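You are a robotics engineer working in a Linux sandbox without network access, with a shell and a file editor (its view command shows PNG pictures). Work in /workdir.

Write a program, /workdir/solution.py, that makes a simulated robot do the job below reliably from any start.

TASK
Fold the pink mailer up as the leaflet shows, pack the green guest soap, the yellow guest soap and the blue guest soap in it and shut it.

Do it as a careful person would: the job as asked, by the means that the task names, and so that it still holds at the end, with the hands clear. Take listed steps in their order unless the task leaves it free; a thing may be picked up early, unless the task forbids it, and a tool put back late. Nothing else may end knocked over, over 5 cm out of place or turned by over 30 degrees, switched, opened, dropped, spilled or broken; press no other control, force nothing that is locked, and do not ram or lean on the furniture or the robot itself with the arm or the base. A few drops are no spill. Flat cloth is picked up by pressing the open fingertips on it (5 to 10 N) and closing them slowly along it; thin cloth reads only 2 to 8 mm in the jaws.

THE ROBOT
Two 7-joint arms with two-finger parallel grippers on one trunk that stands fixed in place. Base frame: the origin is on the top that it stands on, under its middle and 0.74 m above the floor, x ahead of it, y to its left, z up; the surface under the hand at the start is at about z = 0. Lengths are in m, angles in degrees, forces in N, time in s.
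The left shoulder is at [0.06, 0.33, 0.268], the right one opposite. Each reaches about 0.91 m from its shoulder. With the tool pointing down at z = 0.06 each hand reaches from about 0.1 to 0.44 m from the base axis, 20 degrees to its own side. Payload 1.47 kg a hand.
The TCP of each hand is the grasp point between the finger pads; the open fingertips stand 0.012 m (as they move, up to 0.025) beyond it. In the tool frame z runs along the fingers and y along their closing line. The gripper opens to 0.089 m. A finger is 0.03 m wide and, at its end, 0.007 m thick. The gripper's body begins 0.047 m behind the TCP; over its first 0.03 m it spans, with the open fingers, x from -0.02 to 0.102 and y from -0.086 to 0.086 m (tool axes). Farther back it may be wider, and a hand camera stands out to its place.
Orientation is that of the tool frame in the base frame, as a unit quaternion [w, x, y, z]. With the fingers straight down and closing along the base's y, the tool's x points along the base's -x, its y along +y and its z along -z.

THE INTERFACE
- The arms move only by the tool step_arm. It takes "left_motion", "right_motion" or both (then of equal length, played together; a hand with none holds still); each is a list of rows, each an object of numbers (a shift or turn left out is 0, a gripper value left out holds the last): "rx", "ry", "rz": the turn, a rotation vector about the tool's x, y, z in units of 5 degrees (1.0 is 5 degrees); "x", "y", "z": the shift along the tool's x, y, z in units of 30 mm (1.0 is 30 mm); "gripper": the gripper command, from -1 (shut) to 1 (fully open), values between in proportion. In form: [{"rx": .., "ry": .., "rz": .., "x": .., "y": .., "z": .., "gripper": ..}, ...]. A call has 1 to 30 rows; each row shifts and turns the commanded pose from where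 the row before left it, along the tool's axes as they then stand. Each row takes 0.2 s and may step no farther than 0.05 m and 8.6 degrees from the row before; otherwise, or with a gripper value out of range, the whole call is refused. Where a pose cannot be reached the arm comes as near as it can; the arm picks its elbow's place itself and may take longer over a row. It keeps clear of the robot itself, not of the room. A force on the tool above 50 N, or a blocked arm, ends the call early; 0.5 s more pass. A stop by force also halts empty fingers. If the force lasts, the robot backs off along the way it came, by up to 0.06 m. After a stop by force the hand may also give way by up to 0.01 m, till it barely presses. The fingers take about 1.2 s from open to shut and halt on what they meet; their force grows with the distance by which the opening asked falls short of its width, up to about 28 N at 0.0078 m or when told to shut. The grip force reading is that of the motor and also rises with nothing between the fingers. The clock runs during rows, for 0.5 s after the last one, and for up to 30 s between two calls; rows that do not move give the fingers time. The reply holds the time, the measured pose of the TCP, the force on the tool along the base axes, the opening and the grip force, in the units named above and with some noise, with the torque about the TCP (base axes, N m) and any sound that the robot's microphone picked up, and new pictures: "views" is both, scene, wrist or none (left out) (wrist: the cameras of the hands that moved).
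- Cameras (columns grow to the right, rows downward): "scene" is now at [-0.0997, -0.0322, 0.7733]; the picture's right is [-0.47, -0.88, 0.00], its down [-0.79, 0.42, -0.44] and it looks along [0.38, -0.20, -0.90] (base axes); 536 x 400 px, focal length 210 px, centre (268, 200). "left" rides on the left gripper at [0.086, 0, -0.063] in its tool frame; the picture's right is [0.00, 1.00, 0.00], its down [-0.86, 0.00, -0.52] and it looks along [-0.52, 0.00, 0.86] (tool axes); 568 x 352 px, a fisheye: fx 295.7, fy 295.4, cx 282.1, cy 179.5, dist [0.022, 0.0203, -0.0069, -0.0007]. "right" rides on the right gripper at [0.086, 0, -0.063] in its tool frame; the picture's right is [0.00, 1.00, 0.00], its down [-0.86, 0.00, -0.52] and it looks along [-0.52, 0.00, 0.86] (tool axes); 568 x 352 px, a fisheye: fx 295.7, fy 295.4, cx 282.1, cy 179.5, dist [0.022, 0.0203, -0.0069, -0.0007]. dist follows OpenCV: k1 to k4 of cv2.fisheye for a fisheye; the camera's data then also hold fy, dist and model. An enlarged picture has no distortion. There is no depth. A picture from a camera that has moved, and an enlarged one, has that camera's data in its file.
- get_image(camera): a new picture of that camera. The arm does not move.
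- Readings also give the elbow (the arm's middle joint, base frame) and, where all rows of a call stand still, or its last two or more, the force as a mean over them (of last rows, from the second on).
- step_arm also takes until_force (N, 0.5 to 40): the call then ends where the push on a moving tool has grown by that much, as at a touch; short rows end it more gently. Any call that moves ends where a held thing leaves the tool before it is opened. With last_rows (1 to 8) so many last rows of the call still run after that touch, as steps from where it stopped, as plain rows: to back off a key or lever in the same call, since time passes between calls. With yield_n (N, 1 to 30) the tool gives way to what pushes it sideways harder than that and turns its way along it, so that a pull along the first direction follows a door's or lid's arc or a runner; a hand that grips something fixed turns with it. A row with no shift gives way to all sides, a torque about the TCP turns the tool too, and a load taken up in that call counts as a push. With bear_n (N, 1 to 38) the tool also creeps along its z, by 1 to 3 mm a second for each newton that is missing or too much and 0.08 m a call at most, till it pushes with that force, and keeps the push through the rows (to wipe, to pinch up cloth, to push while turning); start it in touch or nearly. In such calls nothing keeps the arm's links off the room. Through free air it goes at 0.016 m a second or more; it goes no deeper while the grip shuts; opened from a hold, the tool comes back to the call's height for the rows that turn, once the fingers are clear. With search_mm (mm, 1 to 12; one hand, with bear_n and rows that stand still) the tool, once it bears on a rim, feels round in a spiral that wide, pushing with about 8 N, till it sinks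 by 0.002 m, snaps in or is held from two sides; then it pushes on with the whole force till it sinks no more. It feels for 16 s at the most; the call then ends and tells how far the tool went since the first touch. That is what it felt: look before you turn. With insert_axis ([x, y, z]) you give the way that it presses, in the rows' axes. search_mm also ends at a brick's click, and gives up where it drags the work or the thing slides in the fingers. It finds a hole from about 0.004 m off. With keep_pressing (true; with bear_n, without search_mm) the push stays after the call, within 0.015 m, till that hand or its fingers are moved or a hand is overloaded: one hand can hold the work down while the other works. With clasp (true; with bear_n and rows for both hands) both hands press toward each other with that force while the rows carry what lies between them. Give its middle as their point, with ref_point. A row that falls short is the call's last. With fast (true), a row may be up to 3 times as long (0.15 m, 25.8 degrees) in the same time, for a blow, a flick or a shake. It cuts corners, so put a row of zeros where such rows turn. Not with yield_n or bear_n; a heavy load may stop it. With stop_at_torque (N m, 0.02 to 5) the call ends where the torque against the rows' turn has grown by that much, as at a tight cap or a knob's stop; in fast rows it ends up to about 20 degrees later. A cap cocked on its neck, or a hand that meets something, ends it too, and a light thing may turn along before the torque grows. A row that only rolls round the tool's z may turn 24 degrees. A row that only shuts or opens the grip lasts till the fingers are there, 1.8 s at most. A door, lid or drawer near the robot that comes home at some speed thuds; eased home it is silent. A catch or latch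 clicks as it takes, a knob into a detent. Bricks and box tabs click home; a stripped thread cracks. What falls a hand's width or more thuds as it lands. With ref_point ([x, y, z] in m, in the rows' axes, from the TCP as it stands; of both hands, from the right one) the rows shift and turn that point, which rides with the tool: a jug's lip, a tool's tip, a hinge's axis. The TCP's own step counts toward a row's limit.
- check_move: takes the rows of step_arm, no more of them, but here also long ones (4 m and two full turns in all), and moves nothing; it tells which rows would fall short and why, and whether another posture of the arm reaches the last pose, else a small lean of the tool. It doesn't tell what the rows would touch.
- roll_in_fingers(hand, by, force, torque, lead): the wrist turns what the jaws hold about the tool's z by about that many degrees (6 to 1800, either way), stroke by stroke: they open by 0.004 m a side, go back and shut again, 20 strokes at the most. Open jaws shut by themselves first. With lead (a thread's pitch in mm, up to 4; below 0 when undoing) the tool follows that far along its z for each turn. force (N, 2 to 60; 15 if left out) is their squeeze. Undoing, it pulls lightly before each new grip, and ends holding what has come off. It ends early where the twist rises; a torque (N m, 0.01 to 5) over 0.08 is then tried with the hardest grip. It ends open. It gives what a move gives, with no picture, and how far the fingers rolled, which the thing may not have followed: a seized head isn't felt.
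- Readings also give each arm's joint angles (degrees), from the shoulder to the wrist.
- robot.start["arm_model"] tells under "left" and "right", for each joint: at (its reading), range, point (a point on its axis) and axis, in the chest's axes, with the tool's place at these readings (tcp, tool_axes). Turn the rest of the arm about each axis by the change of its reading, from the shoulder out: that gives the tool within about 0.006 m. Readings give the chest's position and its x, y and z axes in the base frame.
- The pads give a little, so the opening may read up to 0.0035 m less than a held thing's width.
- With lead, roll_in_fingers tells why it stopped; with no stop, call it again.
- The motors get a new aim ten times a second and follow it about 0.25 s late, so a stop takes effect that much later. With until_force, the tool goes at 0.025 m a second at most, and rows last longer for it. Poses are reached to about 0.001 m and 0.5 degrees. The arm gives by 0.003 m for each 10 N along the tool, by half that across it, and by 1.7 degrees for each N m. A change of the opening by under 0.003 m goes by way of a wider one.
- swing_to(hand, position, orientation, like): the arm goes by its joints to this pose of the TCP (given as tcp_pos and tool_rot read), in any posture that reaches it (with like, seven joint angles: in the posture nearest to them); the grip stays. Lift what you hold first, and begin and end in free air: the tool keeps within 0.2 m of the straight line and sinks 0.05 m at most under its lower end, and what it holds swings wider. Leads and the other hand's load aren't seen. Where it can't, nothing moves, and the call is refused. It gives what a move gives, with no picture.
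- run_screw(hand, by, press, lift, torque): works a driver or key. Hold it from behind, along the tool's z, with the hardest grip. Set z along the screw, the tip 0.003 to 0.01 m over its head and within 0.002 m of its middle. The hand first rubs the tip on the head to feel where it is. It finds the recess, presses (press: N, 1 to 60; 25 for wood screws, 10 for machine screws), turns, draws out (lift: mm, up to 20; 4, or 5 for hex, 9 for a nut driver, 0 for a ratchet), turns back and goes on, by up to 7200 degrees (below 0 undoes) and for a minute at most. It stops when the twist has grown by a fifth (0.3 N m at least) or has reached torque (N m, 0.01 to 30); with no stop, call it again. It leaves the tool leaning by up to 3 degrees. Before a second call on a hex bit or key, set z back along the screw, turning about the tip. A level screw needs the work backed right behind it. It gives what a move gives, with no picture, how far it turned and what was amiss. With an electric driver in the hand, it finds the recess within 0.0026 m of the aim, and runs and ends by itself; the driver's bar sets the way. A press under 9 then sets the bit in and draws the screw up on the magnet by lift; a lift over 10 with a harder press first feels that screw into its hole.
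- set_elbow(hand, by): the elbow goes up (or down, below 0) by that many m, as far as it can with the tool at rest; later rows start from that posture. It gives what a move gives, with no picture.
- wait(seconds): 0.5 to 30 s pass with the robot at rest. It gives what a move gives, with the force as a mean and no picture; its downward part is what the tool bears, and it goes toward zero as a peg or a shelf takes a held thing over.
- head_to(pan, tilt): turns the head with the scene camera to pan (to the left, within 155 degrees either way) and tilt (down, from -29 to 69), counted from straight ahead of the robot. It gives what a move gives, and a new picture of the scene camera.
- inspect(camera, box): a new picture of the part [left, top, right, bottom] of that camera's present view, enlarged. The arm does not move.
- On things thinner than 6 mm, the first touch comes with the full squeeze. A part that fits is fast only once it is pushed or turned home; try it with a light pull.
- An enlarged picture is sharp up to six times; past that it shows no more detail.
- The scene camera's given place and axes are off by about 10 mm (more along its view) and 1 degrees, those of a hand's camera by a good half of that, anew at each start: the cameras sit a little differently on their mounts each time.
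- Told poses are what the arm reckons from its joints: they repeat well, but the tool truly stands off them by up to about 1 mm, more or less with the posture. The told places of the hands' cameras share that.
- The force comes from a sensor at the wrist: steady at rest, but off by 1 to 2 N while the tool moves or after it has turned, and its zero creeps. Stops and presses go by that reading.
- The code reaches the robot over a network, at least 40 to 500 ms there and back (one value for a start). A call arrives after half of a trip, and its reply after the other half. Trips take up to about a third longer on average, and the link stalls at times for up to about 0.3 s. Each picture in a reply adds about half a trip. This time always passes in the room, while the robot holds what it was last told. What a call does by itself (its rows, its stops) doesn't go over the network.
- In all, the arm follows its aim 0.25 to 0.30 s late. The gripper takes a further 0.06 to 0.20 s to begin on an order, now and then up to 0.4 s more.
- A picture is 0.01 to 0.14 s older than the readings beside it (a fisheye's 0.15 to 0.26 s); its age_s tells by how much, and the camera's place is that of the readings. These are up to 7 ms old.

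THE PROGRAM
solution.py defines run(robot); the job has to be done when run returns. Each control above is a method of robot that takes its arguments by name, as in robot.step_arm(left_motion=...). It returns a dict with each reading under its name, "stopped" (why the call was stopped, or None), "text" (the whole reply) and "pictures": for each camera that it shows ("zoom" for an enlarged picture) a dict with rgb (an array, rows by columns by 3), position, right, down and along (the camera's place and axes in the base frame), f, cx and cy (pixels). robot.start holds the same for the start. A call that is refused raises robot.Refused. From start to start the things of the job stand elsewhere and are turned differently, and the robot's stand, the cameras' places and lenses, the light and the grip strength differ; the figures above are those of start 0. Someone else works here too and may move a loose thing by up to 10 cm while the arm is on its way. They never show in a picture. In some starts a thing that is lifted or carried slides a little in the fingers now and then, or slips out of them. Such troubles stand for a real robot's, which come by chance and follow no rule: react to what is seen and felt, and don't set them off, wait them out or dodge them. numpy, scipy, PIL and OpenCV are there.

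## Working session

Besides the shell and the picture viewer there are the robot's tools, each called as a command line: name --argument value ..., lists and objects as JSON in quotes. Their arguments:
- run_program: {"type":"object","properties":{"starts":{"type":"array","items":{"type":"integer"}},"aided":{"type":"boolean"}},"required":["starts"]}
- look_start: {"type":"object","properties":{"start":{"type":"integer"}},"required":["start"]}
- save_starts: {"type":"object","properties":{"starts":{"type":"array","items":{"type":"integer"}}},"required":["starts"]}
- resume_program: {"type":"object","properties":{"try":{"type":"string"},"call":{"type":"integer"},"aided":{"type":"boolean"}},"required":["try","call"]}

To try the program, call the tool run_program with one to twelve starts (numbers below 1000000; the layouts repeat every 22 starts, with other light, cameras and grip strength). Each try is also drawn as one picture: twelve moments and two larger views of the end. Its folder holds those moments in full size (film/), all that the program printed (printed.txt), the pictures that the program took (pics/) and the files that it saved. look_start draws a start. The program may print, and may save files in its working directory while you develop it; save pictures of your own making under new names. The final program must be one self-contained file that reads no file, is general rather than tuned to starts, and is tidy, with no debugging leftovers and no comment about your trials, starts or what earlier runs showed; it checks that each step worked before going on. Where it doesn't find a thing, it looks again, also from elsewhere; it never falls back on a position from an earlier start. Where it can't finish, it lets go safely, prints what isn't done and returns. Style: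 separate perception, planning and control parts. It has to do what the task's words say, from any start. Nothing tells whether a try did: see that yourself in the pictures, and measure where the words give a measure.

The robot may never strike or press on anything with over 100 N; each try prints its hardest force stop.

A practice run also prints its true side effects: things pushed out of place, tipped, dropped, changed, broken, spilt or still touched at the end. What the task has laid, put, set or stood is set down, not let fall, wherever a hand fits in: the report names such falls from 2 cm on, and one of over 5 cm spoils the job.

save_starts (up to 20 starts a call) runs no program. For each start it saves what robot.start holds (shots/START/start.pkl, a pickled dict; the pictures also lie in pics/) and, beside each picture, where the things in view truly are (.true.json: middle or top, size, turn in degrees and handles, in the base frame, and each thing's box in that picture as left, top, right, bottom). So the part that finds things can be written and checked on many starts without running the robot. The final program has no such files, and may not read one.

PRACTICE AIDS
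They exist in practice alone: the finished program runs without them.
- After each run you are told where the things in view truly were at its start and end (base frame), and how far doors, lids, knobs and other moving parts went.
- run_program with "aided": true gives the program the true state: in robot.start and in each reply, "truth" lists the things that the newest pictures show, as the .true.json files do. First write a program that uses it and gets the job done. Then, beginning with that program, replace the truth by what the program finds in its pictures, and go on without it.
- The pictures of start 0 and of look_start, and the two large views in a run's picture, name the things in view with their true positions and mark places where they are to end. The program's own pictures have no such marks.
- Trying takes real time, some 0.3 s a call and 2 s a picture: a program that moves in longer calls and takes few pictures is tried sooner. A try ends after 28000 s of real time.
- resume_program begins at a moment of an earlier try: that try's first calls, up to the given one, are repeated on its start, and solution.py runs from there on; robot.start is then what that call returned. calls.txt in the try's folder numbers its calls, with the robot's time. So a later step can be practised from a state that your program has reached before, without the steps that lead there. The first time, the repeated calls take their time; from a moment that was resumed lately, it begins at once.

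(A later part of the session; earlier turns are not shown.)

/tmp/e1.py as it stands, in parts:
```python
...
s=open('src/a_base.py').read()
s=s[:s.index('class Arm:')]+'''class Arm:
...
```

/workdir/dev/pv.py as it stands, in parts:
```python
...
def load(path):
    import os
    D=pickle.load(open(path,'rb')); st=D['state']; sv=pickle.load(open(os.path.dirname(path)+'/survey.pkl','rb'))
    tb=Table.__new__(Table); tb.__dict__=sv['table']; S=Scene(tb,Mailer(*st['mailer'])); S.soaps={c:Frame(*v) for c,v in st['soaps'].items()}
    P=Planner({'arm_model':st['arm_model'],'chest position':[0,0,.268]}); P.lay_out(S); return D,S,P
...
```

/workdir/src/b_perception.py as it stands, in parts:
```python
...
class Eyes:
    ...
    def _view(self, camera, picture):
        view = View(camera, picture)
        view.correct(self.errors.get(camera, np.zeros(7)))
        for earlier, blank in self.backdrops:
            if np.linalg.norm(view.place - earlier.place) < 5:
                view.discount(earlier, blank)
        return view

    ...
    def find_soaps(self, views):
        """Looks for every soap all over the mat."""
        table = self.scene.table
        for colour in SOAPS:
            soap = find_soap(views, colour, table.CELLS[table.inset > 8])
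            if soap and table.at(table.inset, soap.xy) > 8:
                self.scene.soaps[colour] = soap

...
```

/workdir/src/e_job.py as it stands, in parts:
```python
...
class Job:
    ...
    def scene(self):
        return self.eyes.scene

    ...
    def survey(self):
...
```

View /tmp/a.png

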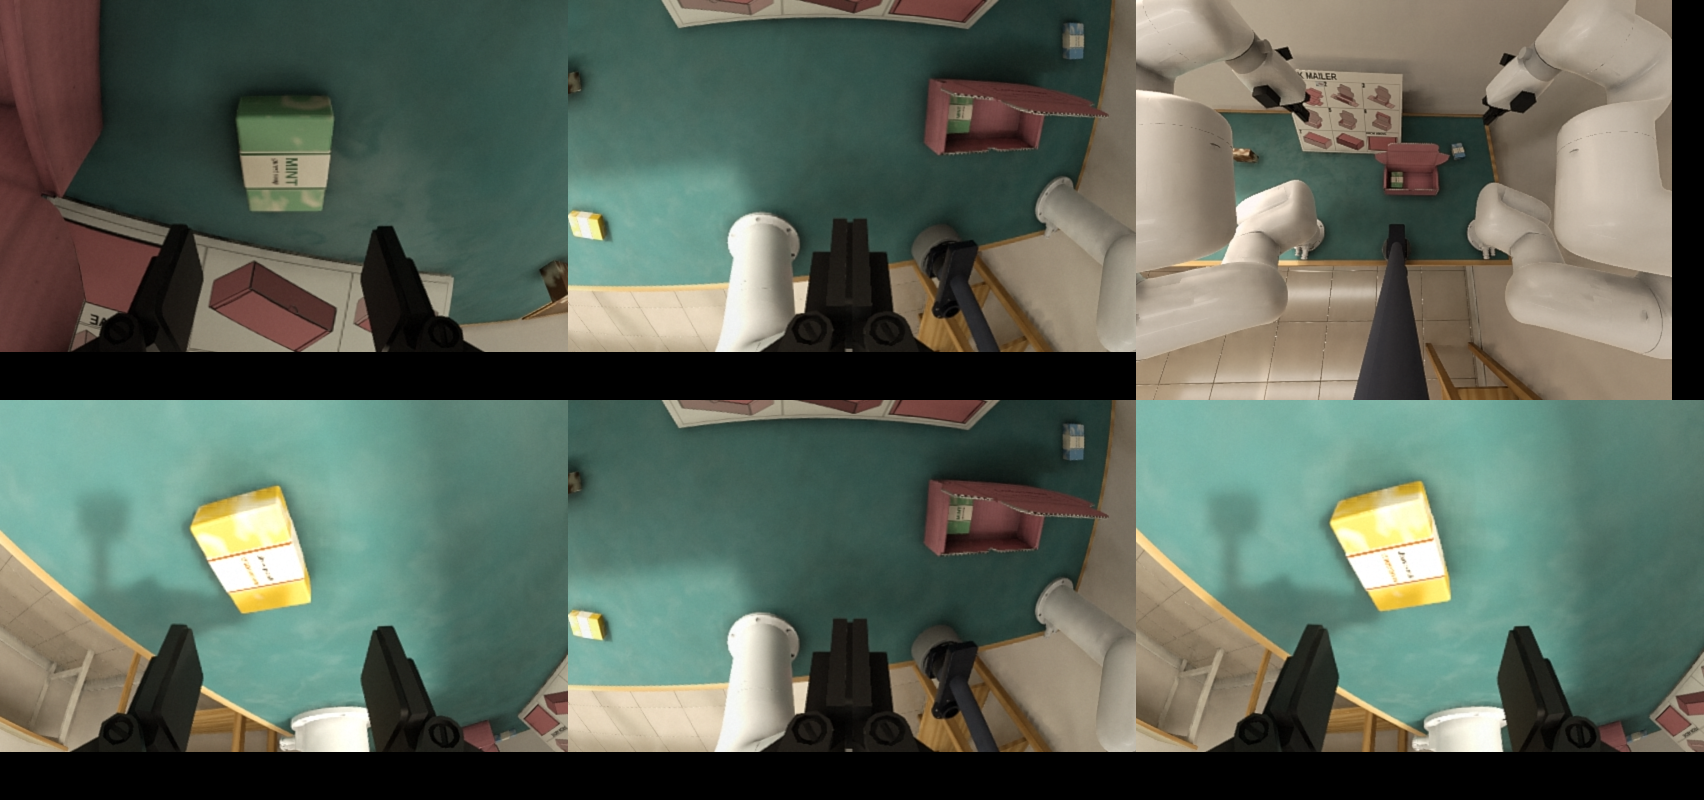

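View /tmp/b.png

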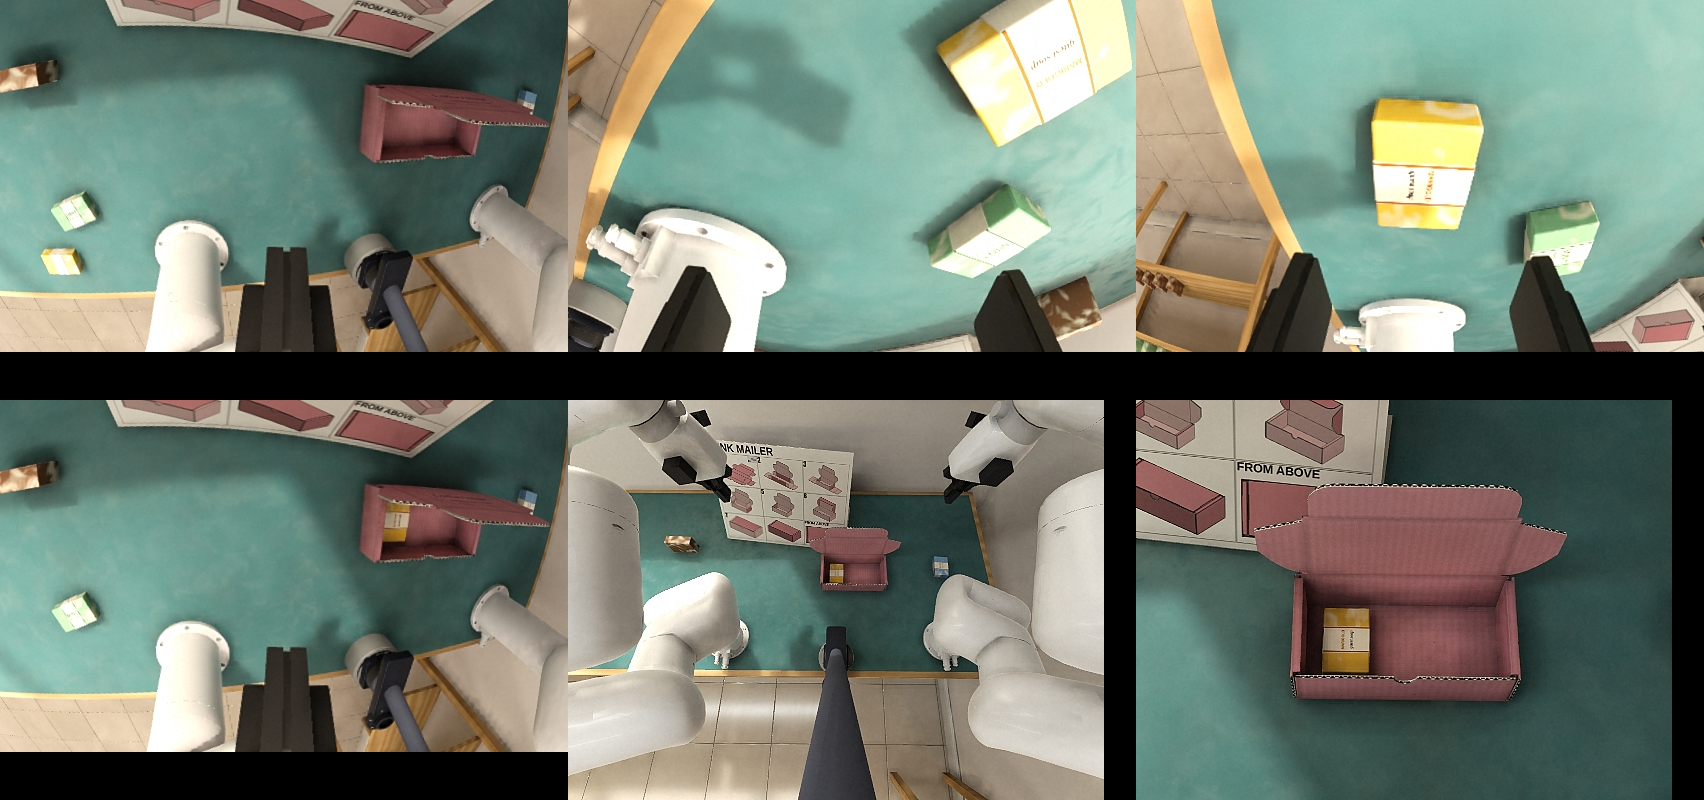

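```bash
cd /workdir && ls runs/107_start62/pics | head -40 | tr '\n' ' '; cat runs/107_start62/pics/643_left.json; echo; cat runs/107_start62/pics/646_zoom.json; echo; ls dev; cat dev/endview.py; nproc
```

```text
000_left.json 000_left.png 000_right.json 000_right.png 000_scene.json 000_scene.png 001_scene.json 001_scene.png 009_left.json 009_left.png 010_right.json 010_right.png 011_scene.json 011_scene.png 015_left.json 015_left.png 016_right.json 016_right.png 017_scene.json 017_scene.png 022_left.json 022_left.png 023_right.json 023_right.png 024_scene.json 024_scene.png 028_left.json 028_left.png 029_right.json 029_right.png 030_scene.json 030_scene.png 031_zoom.json 031_zoom.png 032_left.json 032_left.png 034_right.json 034_right.png 035_scene.json 035_scene.png {"position": [0.3833, 0.2591, 0.4247], "right": [-0.0127, -0.9785, 0.2057], "down": [-0.8975, 0.1019, 0.429], "along": [-0.4409, -0.1792, -0.8795], "f": 295.7, "cx": 282.1, "cy": 179.5, "fy": 295.4, "dist": [0.022, 0.0203, -0.0069, -0.0007], "model": "fisheye", "age_s": 0.232}
{"position": [-0.0987, 0.0, 0.7681], "right": [0.0008, -1.0, 0.0], "down": [-0.9326, -0.0007, -0.361], "along": [0.361, 0.0003, -0.9326], "f": 854.1, "cx": 208.3, "cy": 331.4, "age_s": 0.017}
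a.sh
abort.txt
b.sh
cam.py
cl.py
ctl.py
dbg.py
ed.py
endview.py
j.sh
l.sh
lf.py
lib0.py
lk.py
lk_common.txt
m.sh
mc.py
mk.sh
mock.py
model.py
off.py
p1.py
p2.py
p3.py
p4.py
pinchstat.py
plan0.py
pv.py
s.sh
shim.py
show.py
soapdev.py
t1.py
t30.py
t31.py
t7.py
tr.py
trim.py
w.sh
import sys,glob,cv2,numpy as np,os
T=[]
for d in sorted(glob.glob('runs/%s_start*'%sys.argv[1]),key=lambda d:int(d.split('start')[1])):
    z=sorted(glob.glob(d+'/pics/*_zoom.png'),key=lambda f:int(os.path.basename(f).split('_')[0]))
    ims=[]
    for k in (-8,-1):
        im=cv2.imread(z[k]); h,w=im.shape[:2]; ims.append(cv2.resize(im[h//12:h*11//12,w//6:w*5//6],(300,280),interpolation=cv2.INTER_AREA))
    im=np.hstack(ims); cv2.putText(im,d.split('start')[1],(4,22),0,0.8,(0,255,255),2); T.append(im)
while len(T)%3: T.append(T[0]*0)
cv2.imwrite('/tmp/m.png',np.vstack([np.hstack(T[i:i+3]) for i in range(0,len(T),3)]))
2
```

```bash
cd /workdir && sed -n 1,175p src/a_base.py
```

```text
"""Fold the pink mailer as its leaflet shows, pack the three guest soaps in it and shut it.

Lengths are in mm, angles in degrees and forces in N. The file has five parts: models, perception,
planning, control and the job itself.

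A hand's pose is an array of seven numbers: the point between its fingertips (x, y, z), the bearing of its
camera, the lean of its wrist toward x and toward y, and the gap between its fingers.
"""
import functools
import heapq
import itertools
import math
import re

import cv2
import numpy as np
from scipy import ndimage
from scipy.spatial.transform import Rotation

# ======================================================================================================
# Models: geometry, the robot and the things
# ======================================================================================================

LEFT, RIGHT = -1, 1
NAME = {LEFT: "left", RIGHT: "right"}
WIDE = 88.8                                 # gap of the open fingers
PAD = 6.4                                   # thickness of a fingertip
BLADE = 15.0                                # half the width of a fingertip
TO_END, TO_MIDDLE, TO_FRONT = 0, 180, 270   # which way a hand's camera points over the mailer
BASE = {LEFT: np.array([60, 330]), RIGHT: np.array([60, -330])}
POSTS = np.array([(0, 0), *BASE.values()])  # the mast and the bases of the arms
SOAPS, SOAP_SIZE = ("green", "yellow", "blue"), np.array([70.0, 45.0, 20.0])


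class Trouble(Exception):
    """An action did not go as planned."""


class Blocked(Trouble):
    """An arm could not follow its path."""


def sin(angle):
    return math.sin(math.radians(angle))


def cos(angle):
    return math.cos(math.radians(angle))


def wrap(angle):
    return (angle + 180) % 360 - 180


def bearing(vector):
    return math.degrees(math.atan2(vector[1], vector[0]))


def spin(angle):
    return np.array([[cos(angle), -sin(angle)], [sin(angle), cos(angle)]])


def turn(rotation_vector):
    return Rotation.from_rotvec(np.radians(rotation_vector)).as_matrix()


def shifted(pose, xy=(0, 0), z=0):
    return pose + np.array([xy[0], xy[1], z, 0, 0, 0, 0])


def at_height(pose, z):
    return shifted(pose, z=z - pose[2])


def with_gap(pose, gap):
    return np.append(pose[:6], gap)


def finger_reach(gap):
    """How far the fingertips stand beyond the TCP."""
    return float(np.interp(gap, [0, 20, 40, 60, 75, WIDE], [24.5, 25.3, 24.3, 21.2, 17.4, 12.3]))


def tool_axes(pose):
    c, s = cos(pose[3]), sin(pose[3])
    return turn([-pose[5], pose[4], 0]) @ np.array([[c, s, 0], [s, -c, 0], [0, 0, -1]])


def tcp_of(pose):
    axes = tool_axes(pose)
    return pose[:3] - axes[:, 2] * finger_reach(pose[6]), axes


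def drawn_back(pose, distance):
    return pose - np.append(tool_axes(pose)[:, 2] * distance, np.zeros(4))


def pose_change(a, b):
    change = b - a
    change[3] = wrap(change[3])
    return change


def steps_needed(a, b, pace, turn_pace=7):
    change = pose_change(a, b)
    return max(1, math.ceil(np.linalg.norm(change[:3]) / pace), math.ceil(np.linalg.norm(change[3:6]) / turn_pace))


def between(a, b, steps):
    """Even steps from pose a to pose b; the fingers go to their new gap at once."""
    return [with_gap(b - pose_change(a, b) * (1 - k / steps), b[6]) for k in range(1, steps + 1)]


def sampled(path, pace, turn_pace):
    legs = [between(a, b, steps_needed(a, b, pace, turn_pace)) for a, b in zip(path, path[1:])]
    return sum(legs, [path[0]])


def block_points(*limits):
    """A grid of points through a block, given the low and high end along each axis."""
    lines = [np.linspace(low, high, 2 + int((high - low) / 22)) for low, high in limits]
    return np.stack(np.meshgrid(*lines), -1).reshape(-1, len(limits))


HAND_SHAPES = {}


def hand_points(pose):
    """Points that fill the hand: fingers, knuckles, body, plug and camera."""
    gap = round(pose[6])
    if gap not in HAND_SHAPES:
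        half, body = gap / 2, 47.5 + finger_reach(gap)
        points = np.vstack([
            block_points((-BLADE, BLADE), (half, half + PAD), (0, 41)),
            block_points((-8, 8), (half + PAD, half + 13.4), (10, 41)),
            block_points((-14, 14), (half, half + 26), (50, 60)),
            block_points((-7, 7), (40, 50 + 0.39 * gap), (58 + 0.15 * gap, 72 + 0.15 * gap)),
            block_points((-23, 23), (0, 48), (body, body + 30)),
            block_points((-30, 30), (0, 46), (body + 30, body + 75)),
            block_points((-32, 32), (0, 32), (body + 75, body + 220)),
            block_points((-53, -30), (0, 13), (body + 29, body + 75)),
            block_points((30, 80), (0, 10), (body + 45, body + 70)),
            block_points((72, 103), (0, 12), (body + 13, body + 50))])
        HAND_SHAPES[gap] = np.vstack([points * [1, 1, -1], points * [1, -1, -1]])
    return pose[:3] + HAND_SHAPES[gap] @ tool_axes(pose).T


class Frame:
    """A place and a turn on the table."""

    def __init__(self, x, y, yaw):
        self.xy, self.yaw = np.array([x, y], float), float(yaw)

    def way(self, X, Y):
        return spin(self.yaw) @ [X, Y]

    def point(self, X, Y, z=0):
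        return np.append(self.xy + self.way(X, Y), z)

    def placed(self, points):
        return np.concatenate([points[..., :2] @ spin(self.yaw).T + self.xy, points[..., 2:]], -1)

    def local(self, points):
        return np.concatenate([(points[..., :2] - self.xy) @ spin(self.yaw), points[..., 2:]], -1)

    def toward(self, other, part):
        return Frame(*(self.xy + (other.xy - self.xy) * part), self.yaw + wrap(other.yaw - self.yaw) * part)

    def off(self, other, radius=150):
        """How far a point at that radius may lie from where the other frame would put it."""
        return np.linalg.norm(self.xy - other.xy) + radius * abs(math.radians(wrap(self.yaw - other.yaw)))

    def pose(self, side, X, Y, z, camera, out=0, back=0, gap=0, at=(0, 0, 0)):
        """A pose as for the right hand, mirrored for the left one; `at` is the point of the fingers that is meant."""
        pose = np.array([*self.point(side * X, Y, z), self.yaw + 90 + side * (camera - 90),
```

```bash
cd /workdir && ls shots | tr '\n' ' '; cat > dev/replay.py <<'EOF'
"""Offline replay of a clean run's pictures."""
import sys, glob, json, os, pickle, numpy as np
from PIL import Image
def load_src():
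    g = {}
    exec(compile(''.join(open(f).read() for f in sorted(glob.glob('/workdir/src/*.py'))), 'sol', 'exec'), g)
    return g
def pic(f):
    p = json.load(open(f[:-4] + '.json')); p['rgb'] = np.array(Image.open(f).convert('RGB')); return p
def files(run): return sorted(glob.glob(f'/workdir/runs/{run}/pics/*.png'), key=lambda f: int(os.path.basename(f).split('_')[0]))
def cam(f): return os.path.basename(f)[:-4].split('_')[1]
def num(f): return int(os.path.basename(f).split('_')[0])
def eyes_of(G, run):
    F = [f for f in files(run) if num(f) > 0]
    z = next(i for i, f in enumerate(F) if cam(f) == 'zoom')
    E = G['Eyes'](lambda name, **k: {'pictures': {'zoom': pic(F[z])}})
    E.overview = E._view('scene', pic(F[0]))
    E.survey([E._view(cam(f), pic(f)) for f in F[z - 12:z]])
    return E, F[z + 1:]
def view(E, f): return E._view(cam(f).replace('zoom', 'scene'), pic(f))
EOF
cat > /tmp/t.py <<'EOF'
import sys; sys.path.insert(0,'/workdir/dev')
from replay import *
G=load_src(); np.set_printoptions(suppress=True,precision=1)
for run,lo,hi in (('107_start56',640,700),('107_start62',600,655)):
    E,F=eyes_of(G,run); print(run,{c:np.r_[s.xy,s.yaw].round().tolist() for c,s in E.scene.soaps.items()})
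    for i,f in enumerate(F):
        if not lo<=num(f)<=hi: continue
        if cam(f)=='zoom':
            V=[view(E,F[i-3]),view(E,F[i-2]),view(E,f)]; E.find_soaps(V); print(num(f),{c:np.r_[s.xy,s.yaw].round().tolist() for c,s in E.scene.soaps.items()})
        elif cam(f)=='left' and cam(F[i+1])=='left':
            t=E.scene.table; s=G['find_soap']([view(E,f)],'yellow',t.CELLS[t.inset>8]); print('  near',num(f),s and np.r_[s.xy,s.yaw].round())
EOF
python3 /tmp/t.py
```

```text
0 1 10 11 12 13 14 15 16 17 18 19 2 20 21 3 4 5 6 7 8 9 107_start56 {'green': [238.0, 548.0, 43.0], 'yellow': [138.0, 660.0, 67.0], 'blue': [348.0, -20.0, 102.0]}
  near 641 None
659 {'green': [280.0, 1.0, 180.0], 'yellow': [142.0, 658.0, 63.0], 'blue': [424.0, -263.0, 9.0]}
  near 664 [-36. 378. 110.]
672 {'green': [280.0, 1.0, 180.0], 'yellow': [138.0, 656.0, 64.0], 'blue': [424.0, -263.0, 10.0]}
  near 677 None
685 {'green': [280.0, 1.0, 180.0], 'yellow': [141.0, 656.0, 63.0], 'blue': [424.0, -263.0, 9.0]}
  near 690 [-36. 381. 123.]
698 {'green': [280.0, 1.0, 180.0], 'yellow': [140.0, 657.0, 67.0], 'blue': [424.0, -264.0, 9.0]}
107_start62 {'green': [51.0, 495.0, 44.0], 'yellow': [62.0, 480.0, 48.0], 'blue': [275.0, -236.0, 95.0]}
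605 {'green': [162.0, 508.0, 112.0], 'yellow': [62.0, 480.0, 48.0], 'blue': [308.0, -353.0, -7.0]}
  near 612 None
620 {'green': [58.0, 579.0, 92.0], 'yellow': [62.0, 480.0, 48.0], 'blue': [309.0, -354.0, -6.0]}
  near 625 [ 56. 581.  90.]
646 {'green': [164.0, 508.0, 110.0], 'yellow': [277.0, 0.0, 177.0], 'blue': [309.0, -354.0, 174.0]}
650 {'green': [164.0, 508.0, 110.0], 'yellow': [277.0, 0.0, 177.0], 'blue': [309.0, -354.0, -6.0]}
654 {'green': [164.0, 508.0, 109.0], 'yellow': [276.0, -0.0, -2.0], 'blue': [309.0, -354.0, -6.0]}
```

save_starts --starts '[1000,1001,1002,1003,1004,1005,1006,1007,1008,1009,1010,1011,1012,1013,1014,1015,1016,1017,1018,1019]'

```text
shots/1000: start.pkl, pics/000_scene.true.json, pics/000_right.true.json, pics/000_left.true.json
shots/1001: start.pkl, pics/000_scene.true.json, pics/000_right.true.json, pics/000_left.true.json
shots/1002: start.pkl, pics/000_scene.true.json, pics/000_right.true.json, pics/000_left.true.json
shots/1003: start.pkl, pics/000_scene.true.json, pics/000_right.true.json, pics/000_left.true.json
shots/1004: start.pkl, pics/000_scene.true.json, pics/000_right.true.json, pics/000_left.true.json
shots/1005: start.pkl, pics/000_scene.true.json, pics/000_right.true.json, pics/000_left.true.json
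shots/1006: start.pkl, pics/000_scene.true.json, pics/000_right.true.json, pics/000_left.true.json
shots/1007: start.pkl, pics/000_scene.true.json, pics/000_right.true.json, pics/000_left.true.json
shots/1008: start.pkl, pics/000_scene.true.json, pics/000_right.true.json, pics/000_left.true.json
shots/1009: start.pkl, pics/000_scene.true.json, pics/000_right.true.json, pics/000_left.true.json
shots/1010: start.pkl, pics/000_scene.true.json, pics/000_right.true.json, pics/000_left.true.json
shots/1011: start.pkl, pics/000_scene.true.json, pics/000_right.true.json, pics/000_left.true.json
shots/1012: start.pkl, pics/000_scene.true.json, pics/000_right.true.json, pics/000_left.true.json
shots/1013: start.pkl, pics/000_scene.true.json, pics/000_right.true.json, pics/000_left.true.json
shots/1014: start.pkl, pics/000_scene.true.json, pics/000_right.true.json, pics/000_left.true.json
shots/1015: start.pkl, pics/000_scene.true.json, pics/000_right.true.json, pics/000_left.true.json
shots/1016: start.pkl, pics/000_scene.true.json, pics/000_right.true.json, pics/000_left.true.json
shots/1017: start.pkl, pics/000_scene.true.json, pics/000_right.true.json, pics/000_left.true.json
shots/1018: start.pkl, pics/000_scene.true.json, pics/000_right.true.json, pics/000_left.true.json
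shots/1019: start.pkl, pics/000_scene.true.json, pics/000_right.true.json, pics/000_left.true.json
```

```bash
cd /workdir; cat > /tmp/t.py <<'EOF'
import sys; sys.path.insert(0,'/workdir/dev')
from replay import *
G=load_src(); np.set_printoptions(suppress=True,precision=2)
import cv2
rows=[]
for f in ('107_start56/pics/664_left.png','107_start56/pics/656_left.png','107_start62/pics/625_left.png','107_start62/pics/612_left.png'):
    p=pic('runs/'+f); v=G['View']('left',p)
    a=np.dstack([v.wrapper['yellow'],v.wrapper['green'],v.wrapper['blue']]); b=np.dstack([v.pink,v.mat,v.paper])
    rows.append(np.hstack([p['rgb'],np.uint8(a*255),np.uint8(b*255)]))
Image.fromarray(np.vstack(rows)).save('/tmp/a.png')
im=pic('runs/107_start56/pics/664_left.png')['rgb']
for x,y in ((240,108),(235,135),(260,135),(235,175),(275,200),(150,60),(480,100)): print(im[y-1:y+2,x-1:x+2].mean((0,1)))
im=pic('runs/107_start62/pics/625_left.png')['rgb']
for x,y in ((290,110),(290,145),(255,185),(290,215),(425,225),(440,248),(430,268),(200,60)): print(im[y-1:y+2,x-1:x+2].mean((0,1)))
im=pic('runs/107_start62/pics/612_left.png')['rgb']
for x,y in ((420,70),(470,40),(545,40)): print(im[y-1:y+2,x-1:x+2].mean((0,1)))
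EOF
python3 /tmp/t.py
```

```text
[227.   213.44 165.33]
[254.67 253.   157.  ]
[254.78 254.89 198.44]
[254.89 254.78 254.44]
[237.67 192.78  52.67]
[124.67 181.67 166.67]
[ 86.22 121.56 108.78]
[233.   200.78 116.11]
[255.   254.89 147.67]
[254.67 254.89 247.44]
[254.78 232.22  88.33]
[108.44 154.56 105.22]
[254.56 254.89 252.67]
[233.   254.33 206.56]
[145.11 198.67 182.89]
[254.67 254.78 244.  ]
[254.33 254.22 254.33]
[254.67 254.89 210.44]
```

View /tmp/a.png

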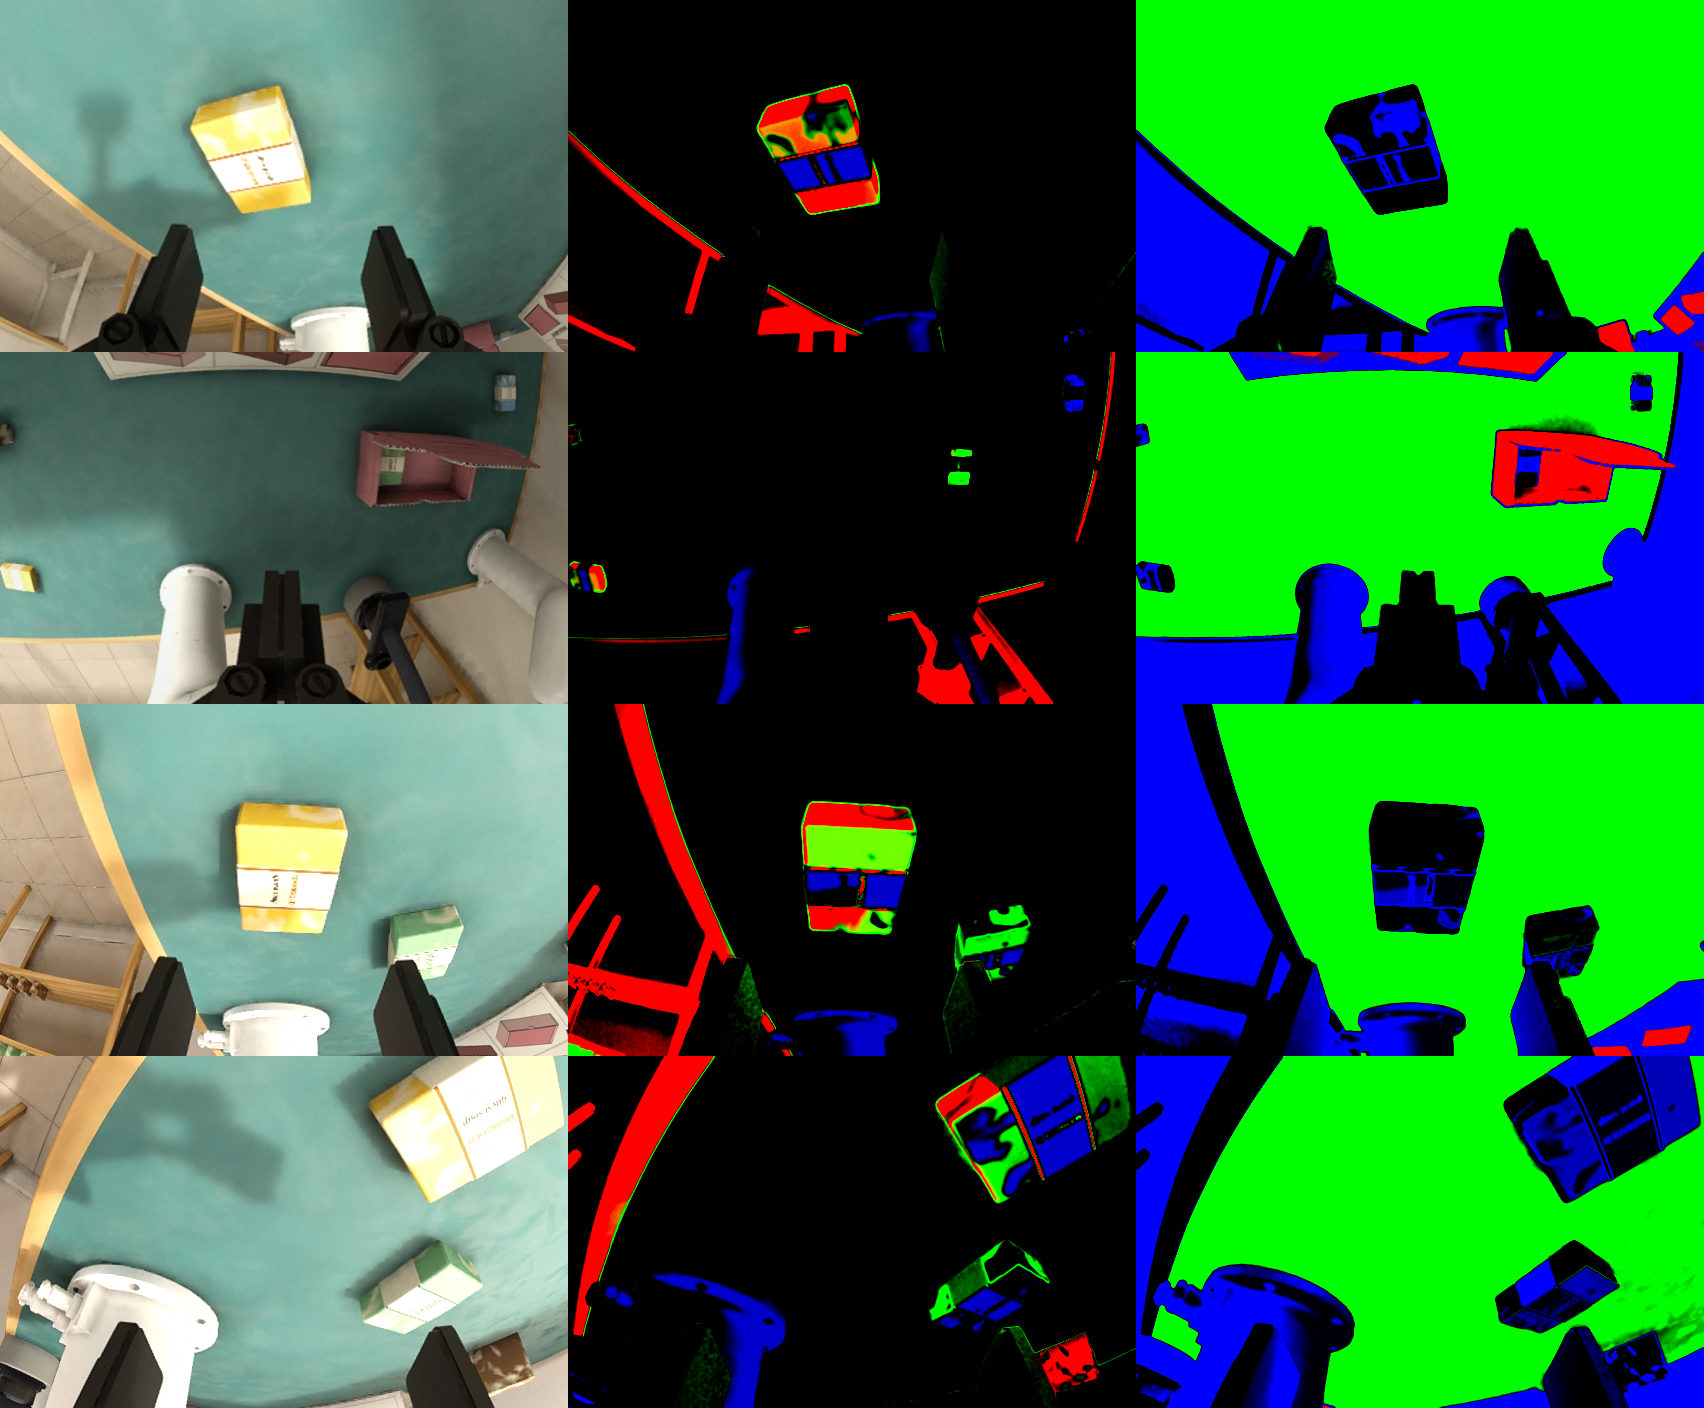

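save_starts --starts '[1020,1021,1022,1023,1024,1025,1026,1027,1028,1029,1030,1031,1032,1033,1034,1035,1036,1037,1038,1039]'

```text
shots/1020: start.pkl, pics/000_scene.true.json, pics/000_right.true.json, pics/000_left.true.json
shots/1021: start.pkl, pics/000_scene.true.json, pics/000_right.true.json, pics/000_left.true.json
shots/1022: start.pkl, pics/000_scene.true.json, pics/000_right.true.json, pics/000_left.true.json
shots/1023: start.pkl, pics/000_scene.true.json, pics/000_right.true.json, pics/000_left.true.json
shots/1024: start.pkl, pics/000_scene.true.json, pics/000_right.true.json, pics/000_left.true.json
shots/1025: start.pkl, pics/000_scene.true.json, pics/000_right.true.json, pics/000_left.true.json
shots/1026: start.pkl, pics/000_scene.true.json, pics/000_right.true.json, pics/000_left.true.json
shots/1027: start.pkl, pics/000_scene.true.json, pics/000_right.true.json, pics/000_left.true.json
shots/1028: start.pkl, pics/000_scene.true.json, pics/000_right.true.json, pics/000_left.true.json
shots/1029: start.pkl, pics/000_scene.true.json, pics/000_right.true.json, pics/000_left.true.json
shots/1030: start.pkl, pics/000_scene.true.json, pics/000_right.true.json, pics/000_left.true.json
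shots/1031: start.pkl, pics/000_scene.true.json, pics/000_right.true.json, pics/000_left.true.json
shots/1032: start.pkl, pics/000_scene.true.json, pics/000_right.true.json, pics/000_left.true.json
shots/1033: start.pkl, pics/000_scene.true.json, pics/000_right.true.json, pics/000_left.true.json
shots/1034: start.pkl, pics/000_scene.true.json, pics/000_right.true.json, pics/000_left.true.json
shots/1035: start.pkl, pics/000_scene.true.json, pics/000_right.true.json, pics/000_left.true.json
shots/1036: start.pkl, pics/000_scene.true.json, pics/000_right.true.json, pics/000_left.true.json
shots/1037: start.pkl, pics/000_scene.true.json, pics/000_right.true.json, pics/000_left.true.json
shots/1038: start.pkl, pics/000_scene.true.json, pics/000_right.true.json, pics/000_left.true.json
shots/1039: start.pkl, pics/000_scene.true.json, pics/000_right.true.json, pics/000_left.true.json
```

save_starts --starts '[1040,1041,1042,1043,1044,1045,1046,1047,1048,1049,1050,1051,1052,1053,1054,1055,1056,1057,1058,1059]'

```text
shots/1040: start.pkl, pics/000_scene.true.json, pics/000_right.true.json, pics/000_left.true.json
shots/1041: start.pkl, pics/000_scene.true.json, pics/000_right.true.json, pics/000_left.true.json
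shots/1042: start.pkl, pics/000_scene.true.json, pics/000_right.true.json, pics/000_left.true.json
shots/1043: start.pkl, pics/000_scene.true.json, pics/000_right.true.json, pics/000_left.true.json
shots/1044: start.pkl, pics/000_scene.true.json, pics/000_right.true.json, pics/000_left.true.json
shots/1045: start.pkl, pics/000_scene.true.json, pics/000_right.true.json, pics/000_left.true.json
shots/1046: start.pkl, pics/000_scene.true.json, pics/000_right.true.json, pics/000_left.true.json
shots/1047: start.pkl, pics/000_scene.true.json, pics/000_right.true.json, pics/000_left.true.json
shots/1048: start.pkl, pics/000_scene.true.json, pics/000_right.true.json, pics/000_left.true.json
shots/1049: start.pkl, pics/000_scene.true.json, pics/000_right.true.json, pics/000_left.true.json
shots/1050: start.pkl, pics/000_scene.true.json, pics/000_right.true.json, pics/000_left.true.json
shots/1051: start.pkl, pics/000_scene.true.json, pics/000_right.true.json, pics/000_left.true.json
shots/1052: start.pkl, pics/000_scene.true.json, pics/000_right.true.json, pics/000_left.true.json
shots/1053: start.pkl, pics/000_scene.true.json, pics/000_right.true.json, pics/000_left.true.json
shots/1054: start.pkl, pics/000_scene.true.json, pics/000_right.true.json, pics/000_left.true.json
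shots/1055: start.pkl, pics/000_scene.true.json, pics/000_right.true.json, pics/000_left.true.json
shots/1056: start.pkl, pics/000_scene.true.json, pics/000_right.true.json, pics/000_left.true.json
shots/1057: start.pkl, pics/000_scene.true.json, pics/000_right.true.json, pics/000_left.true.json
shots/1058: start.pkl, pics/000_scene.true.json, pics/000_right.true.json, pics/000_left.true.json
shots/1059: start.pkl, pics/000_scene.true.json, pics/000_right.true.json, pics/000_left.true.json
```

save_starts --starts '[1060,1061,1062,1063,1064,1065,1066,1067,1068,1069,1070,1071,1072,1073,1074,1075,1076,1077,1078,1079]'

```text
shots/1060: start.pkl, pics/000_scene.true.json, pics/000_right.true.json, pics/000_left.true.json
shots/1061: start.pkl, pics/000_scene.true.json, pics/000_right.true.json, pics/000_left.true.json
shots/1062: start.pkl, pics/000_scene.true.json, pics/000_right.true.json, pics/000_left.true.json
shots/1063: start.pkl, pics/000_scene.true.json, pics/000_right.true.json, pics/000_left.true.json
shots/1064: start.pkl, pics/000_scene.true.json, pics/000_right.true.json, pics/000_left.true.json
shots/1065: start.pkl, pics/000_scene.true.json, pics/000_right.true.json, pics/000_left.true.json
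shots/1066: start.pkl, pics/000_scene.true.json, pics/000_right.true.json, pics/000_left.true.json
shots/1067: start.pkl, pics/000_scene.true.json, pics/000_right.true.json, pics/000_left.true.json
shots/1068: start.pkl, pics/000_scene.true.json, pics/000_right.true.json, pics/000_left.true.json
shots/1069: start.pkl, pics/000_scene.true.json, pics/000_right.true.json, pics/000_left.true.json
shots/1070: start.pkl, pics/000_scene.true.json, pics/000_right.true.json, pics/000_left.true.json
shots/1071: start.pkl, pics/000_scene.true.json, pics/000_right.true.json, pics/000_left.true.json
shots/1072: start.pkl, pics/000_scene.true.json, pics/000_right.true.json, pics/000_left.true.json
shots/1073: start.pkl, pics/000_scene.true.json, pics/000_right.true.json, pics/000_left.true.json
shots/1074: start.pkl, pics/000_scene.true.json, pics/000_right.true.json, pics/000_left.true.json
shots/1075: start.pkl, pics/000_scene.true.json, pics/000_right.true.json, pics/000_left.true.json
shots/1076: start.pkl, pics/000_scene.true.json, pics/000_right.true.json, pics/000_left.true.json
shots/1077: start.pkl, pics/000_scene.true.json, pics/000_right.true.json, pics/000_left.true.json
shots/1078: start.pkl, pics/000_scene.true.json, pics/000_right.true.json, pics/000_left.true.json
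shots/1079: start.pkl, pics/000_scene.true.json, pics/000_right.true.json, pics/000_left.true.json
```

save_starts --starts '[1080,1081,1082,1083,1084,1085,1086,1087,1088,1089,1090,1091,1092,1093,1094,1095,1096,1097,1098,1099]'

```text
shots/1080: start.pkl, pics/000_scene.true.json, pics/000_right.true.json, pics/000_left.true.json
shots/1081: start.pkl, pics/000_scene.true.json, pics/000_right.true.json, pics/000_left.true.json
shots/1082: start.pkl, pics/000_scene.true.json, pics/000_right.true.json, pics/000_left.true.json
shots/1083: start.pkl, pics/000_scene.true.json, pics/000_right.true.json, pics/000_left.true.json
shots/1084: start.pkl, pics/000_scene.true.json, pics/000_right.true.json, pics/000_left.true.json
shots/1085: start.pkl, pics/000_scene.true.json, pics/000_right.true.json, pics/000_left.true.json
shots/1086: start.pkl, pics/000_scene.true.json, pics/000_right.true.json, pics/000_left.true.json
shots/1087: start.pkl, pics/000_scene.true.json, pics/000_right.true.json, pics/000_left.true.json
shots/1088: start.pkl, pics/000_scene.true.json, pics/000_right.true.json, pics/000_left.true.json
shots/1089: start.pkl, pics/000_scene.true.json, pics/000_right.true.json, pics/000_left.true.json
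shots/1090: start.pkl, pics/000_scene.true.json, pics/000_right.true.json, pics/000_left.true.json
shots/1091: start.pkl, pics/000_scene.true.json, pics/000_right.true.json, pics/000_left.true.json
shots/1092: start.pkl, pics/000_scene.true.json, pics/000_right.true.json, pics/000_left.true.json
shots/1093: start.pkl, pics/000_scene.true.json, pics/000_right.true.json, pics/000_left.true.json
shots/1094: start.pkl, pics/000_scene.true.json, pics/000_right.true.json, pics/000_left.true.json
shots/1095: start.pkl, pics/000_scene.true.json, pics/000_right.true.json, pics/000_left.true.json
shots/1096: start.pkl, pics/000_scene.true.json, pics/000_right.true.json, pics/000_left.true.json
shots/1097: start.pkl, pics/000_scene.true.json, pics/000_right.true.json, pics/000_left.true.json
shots/1098: start.pkl, pics/000_scene.true.json, pics/000_right.true.json, pics/000_left.true.json
shots/1099: start.pkl, pics/000_scene.true.json, pics/000_right.true.json, pics/000_left.true.json
```

```bash
cd /workdir; cat > /tmp/t.py <<'EOF'
import sys; sys.path.insert(0,'/workdir/dev')
from replay import *
import cv2
G=load_src()
R=[]
for s in range(1000,1100):
    best=None
    for c in ('left','right','scene'):
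        p=pic(f'shots/{s}/pics/000_{c}.png'); v=G['View'](c,p); m=cv2.erode(np.uint8(v.mat>0.5),np.ones((5,5)))>0
        g=p['rgb'][...,1][m]
        if m.sum()>500:
            k=(np.percentile(g,98),np.percentile(g,5),s,c)
            best=max(best or k,k)
    R.append(best)
R.sort(reverse=True); print([(int(a),int(b),s,s%22,c[0]) for a,b,s,c in R])
T=[]
for a,b,s,c in R[:12]:
    for cc in (c if c!='scene' else 'left','scene'):
        im=cv2.resize(pic(f'shots/{s}/pics/000_{cc}.png')['rgb'],(400,270),interpolation=cv2.INTER_AREA); cv2.putText(im,str(s),(4,20),0,0.7,(255,255,0),2); T.append(im)
Image.fromarray(np.vstack([np.hstack(T[i:i+4]) for i in range(0,24,4)])).save('/tmp/a.png')
EOF
python3 /tmp/t.py
```

```text
[(233, 95, 1046, 12, 'l'), (206, 64, 1000, 10, 's'), (205, 94, 1054, 20, 'l'), (203, 90, 1002, 12, 'l'), (201, 60, 1040, 6, 's'), (195, 67, 1052, 18, 's'), (193, 56, 1086, 8, 's'), (186, 57, 1027, 15, 's'), (178, 78, 1016, 4, 'l'), (177, 118, 1026, 14, 'r'), (172, 91, 1072, 16, 'l'), (172, 78, 1090, 12, 'l'), (172, 59, 1066, 10, 's'), (171, 72, 1099, 21, 's'), (169, 101, 1062, 6, 'l'), (168, 108, 1070, 14, 'r'), (168, 93, 1010, 20, 'l'), (167, 117, 1085, 7, 'r'), (166, 60, 1095, 17, 's'), (163, 53, 1071, 15, 's'), (161, 65, 1087, 9, 's'), (161, 60, 1011, 21, 's'), (160, 83, 1029, 17, 's'), (160, 46, 1025, 13, 's'), (158, 63, 1043, 9, 'l'), (156, 59, 1083, 5, 's'), (155, 47, 1084, 6, 's'), (153, 77, 1035, 1, 'l'), (151, 79, 1007, 17, 'l'), (150, 59, 1028, 16, 'l'), (149, 73, 1030, 18, 'l'), (149, 59, 1018, 6, 's'), (148, 106, 1048, 14, 'r'), (148, 96, 1068, 12, 'l'), (147, 97, 1097, 19, 'r'), (147, 78, 1089, 11, 'l'), (145, 95, 1059, 3, 'l'), (145, 95, 1050, 16, 'r'), (145, 83, 1008, 18, 'l'), (145, 50, 1034, 0, 's'), (144, 51, 1039, 5, 's'), (142, 100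, 1017, 5, 'r'), (142, 90, 1021, 9, 'l'), (142, 69, 1004, 14, 'l'), (142, 58, 1037, 3, 'l'), (141, 95, 1019, 7, 'r'), (141, 67, 1082, 4, 's'), (140, 84, 1076, 20, 'l'), (140, 77, 1031, 19, 'l'), (139, 77, 1009, 19, 'r'), (139, 86, 1061, 5, 'r'), (139, 53, 1023, 11, 's'), (138, 47, 1001, 11, 's'), (137, 86, 1024, 12, 'l'), (137, 69, 1063, 7, 'l'), (136, 44, 1055, 21, 's'), (135, 91, 1032, 20, 'l'), (135, 54, 1033, 21, 's'), (134, 88, 1060, 4, 'l'), (134, 58, 1045, 11, 'l'), (134, 48, 1041, 7, 's'), (132, 91, 1065, 9, 'l'), (132, 84, 1098, 20, 'l'), (131, 50, 1088, 10, 's'), (130, 59, 1038, 4, 's'), (129, 56, 1003, 13, 's'), (128, 85, 1047, 13, 'l'), (128, 83, 1022, 10, 'l'), (128, 45, 1020, 8, 's'), (127, 70, 1051, 17, 'l'), (127, 60, 1074, 18, 's'), (125, 67, 1014, 2, 's'), (125, 56, 1006, 16, 's'), (125, 55, 1067, 11, 's'), (125, 48, 1079, 1, 'r'), (125, 39, 1092, 14, 's'), (124, 85, 1094, 16, 'l'), (124, 73, 1042, 8, 'r'), (124, 70, 1069, 13, 'l'), (123, 52, 1096, 18, 's'), (122, 59, 1091, 13, 'l'), (122, 54, 1064, 8, 's'), (121, 66, 1056, 0, 's'), (121, 63, 1005, 15, 's'), (120, 76, 1093, 15, 'l'), (120, 76, 1053, 19, 'r'), (120, 66, 1049, 15, 's'), (120, 51, 1013, 1, 's'), (119, 71, 1073, 17, 'l'), (118, 50, 1057, 1, 's'), (116, 64, 1080, 2, 's'), (116, 60, 1075, 19, 'l'), (115, 67, 1012, 0, 'l'), (115, 47, 1015, 3, 's'), (114, 71, 1036, 2, 'l'), (108, 40, 1081, 3, 's'), (107, 55, 1058, 2, 's'), (105, 77, 1044, 10, 'l'), (104, 55, 1078, 0, 's'), (102, 58, 1077, 21, 'l')]
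```

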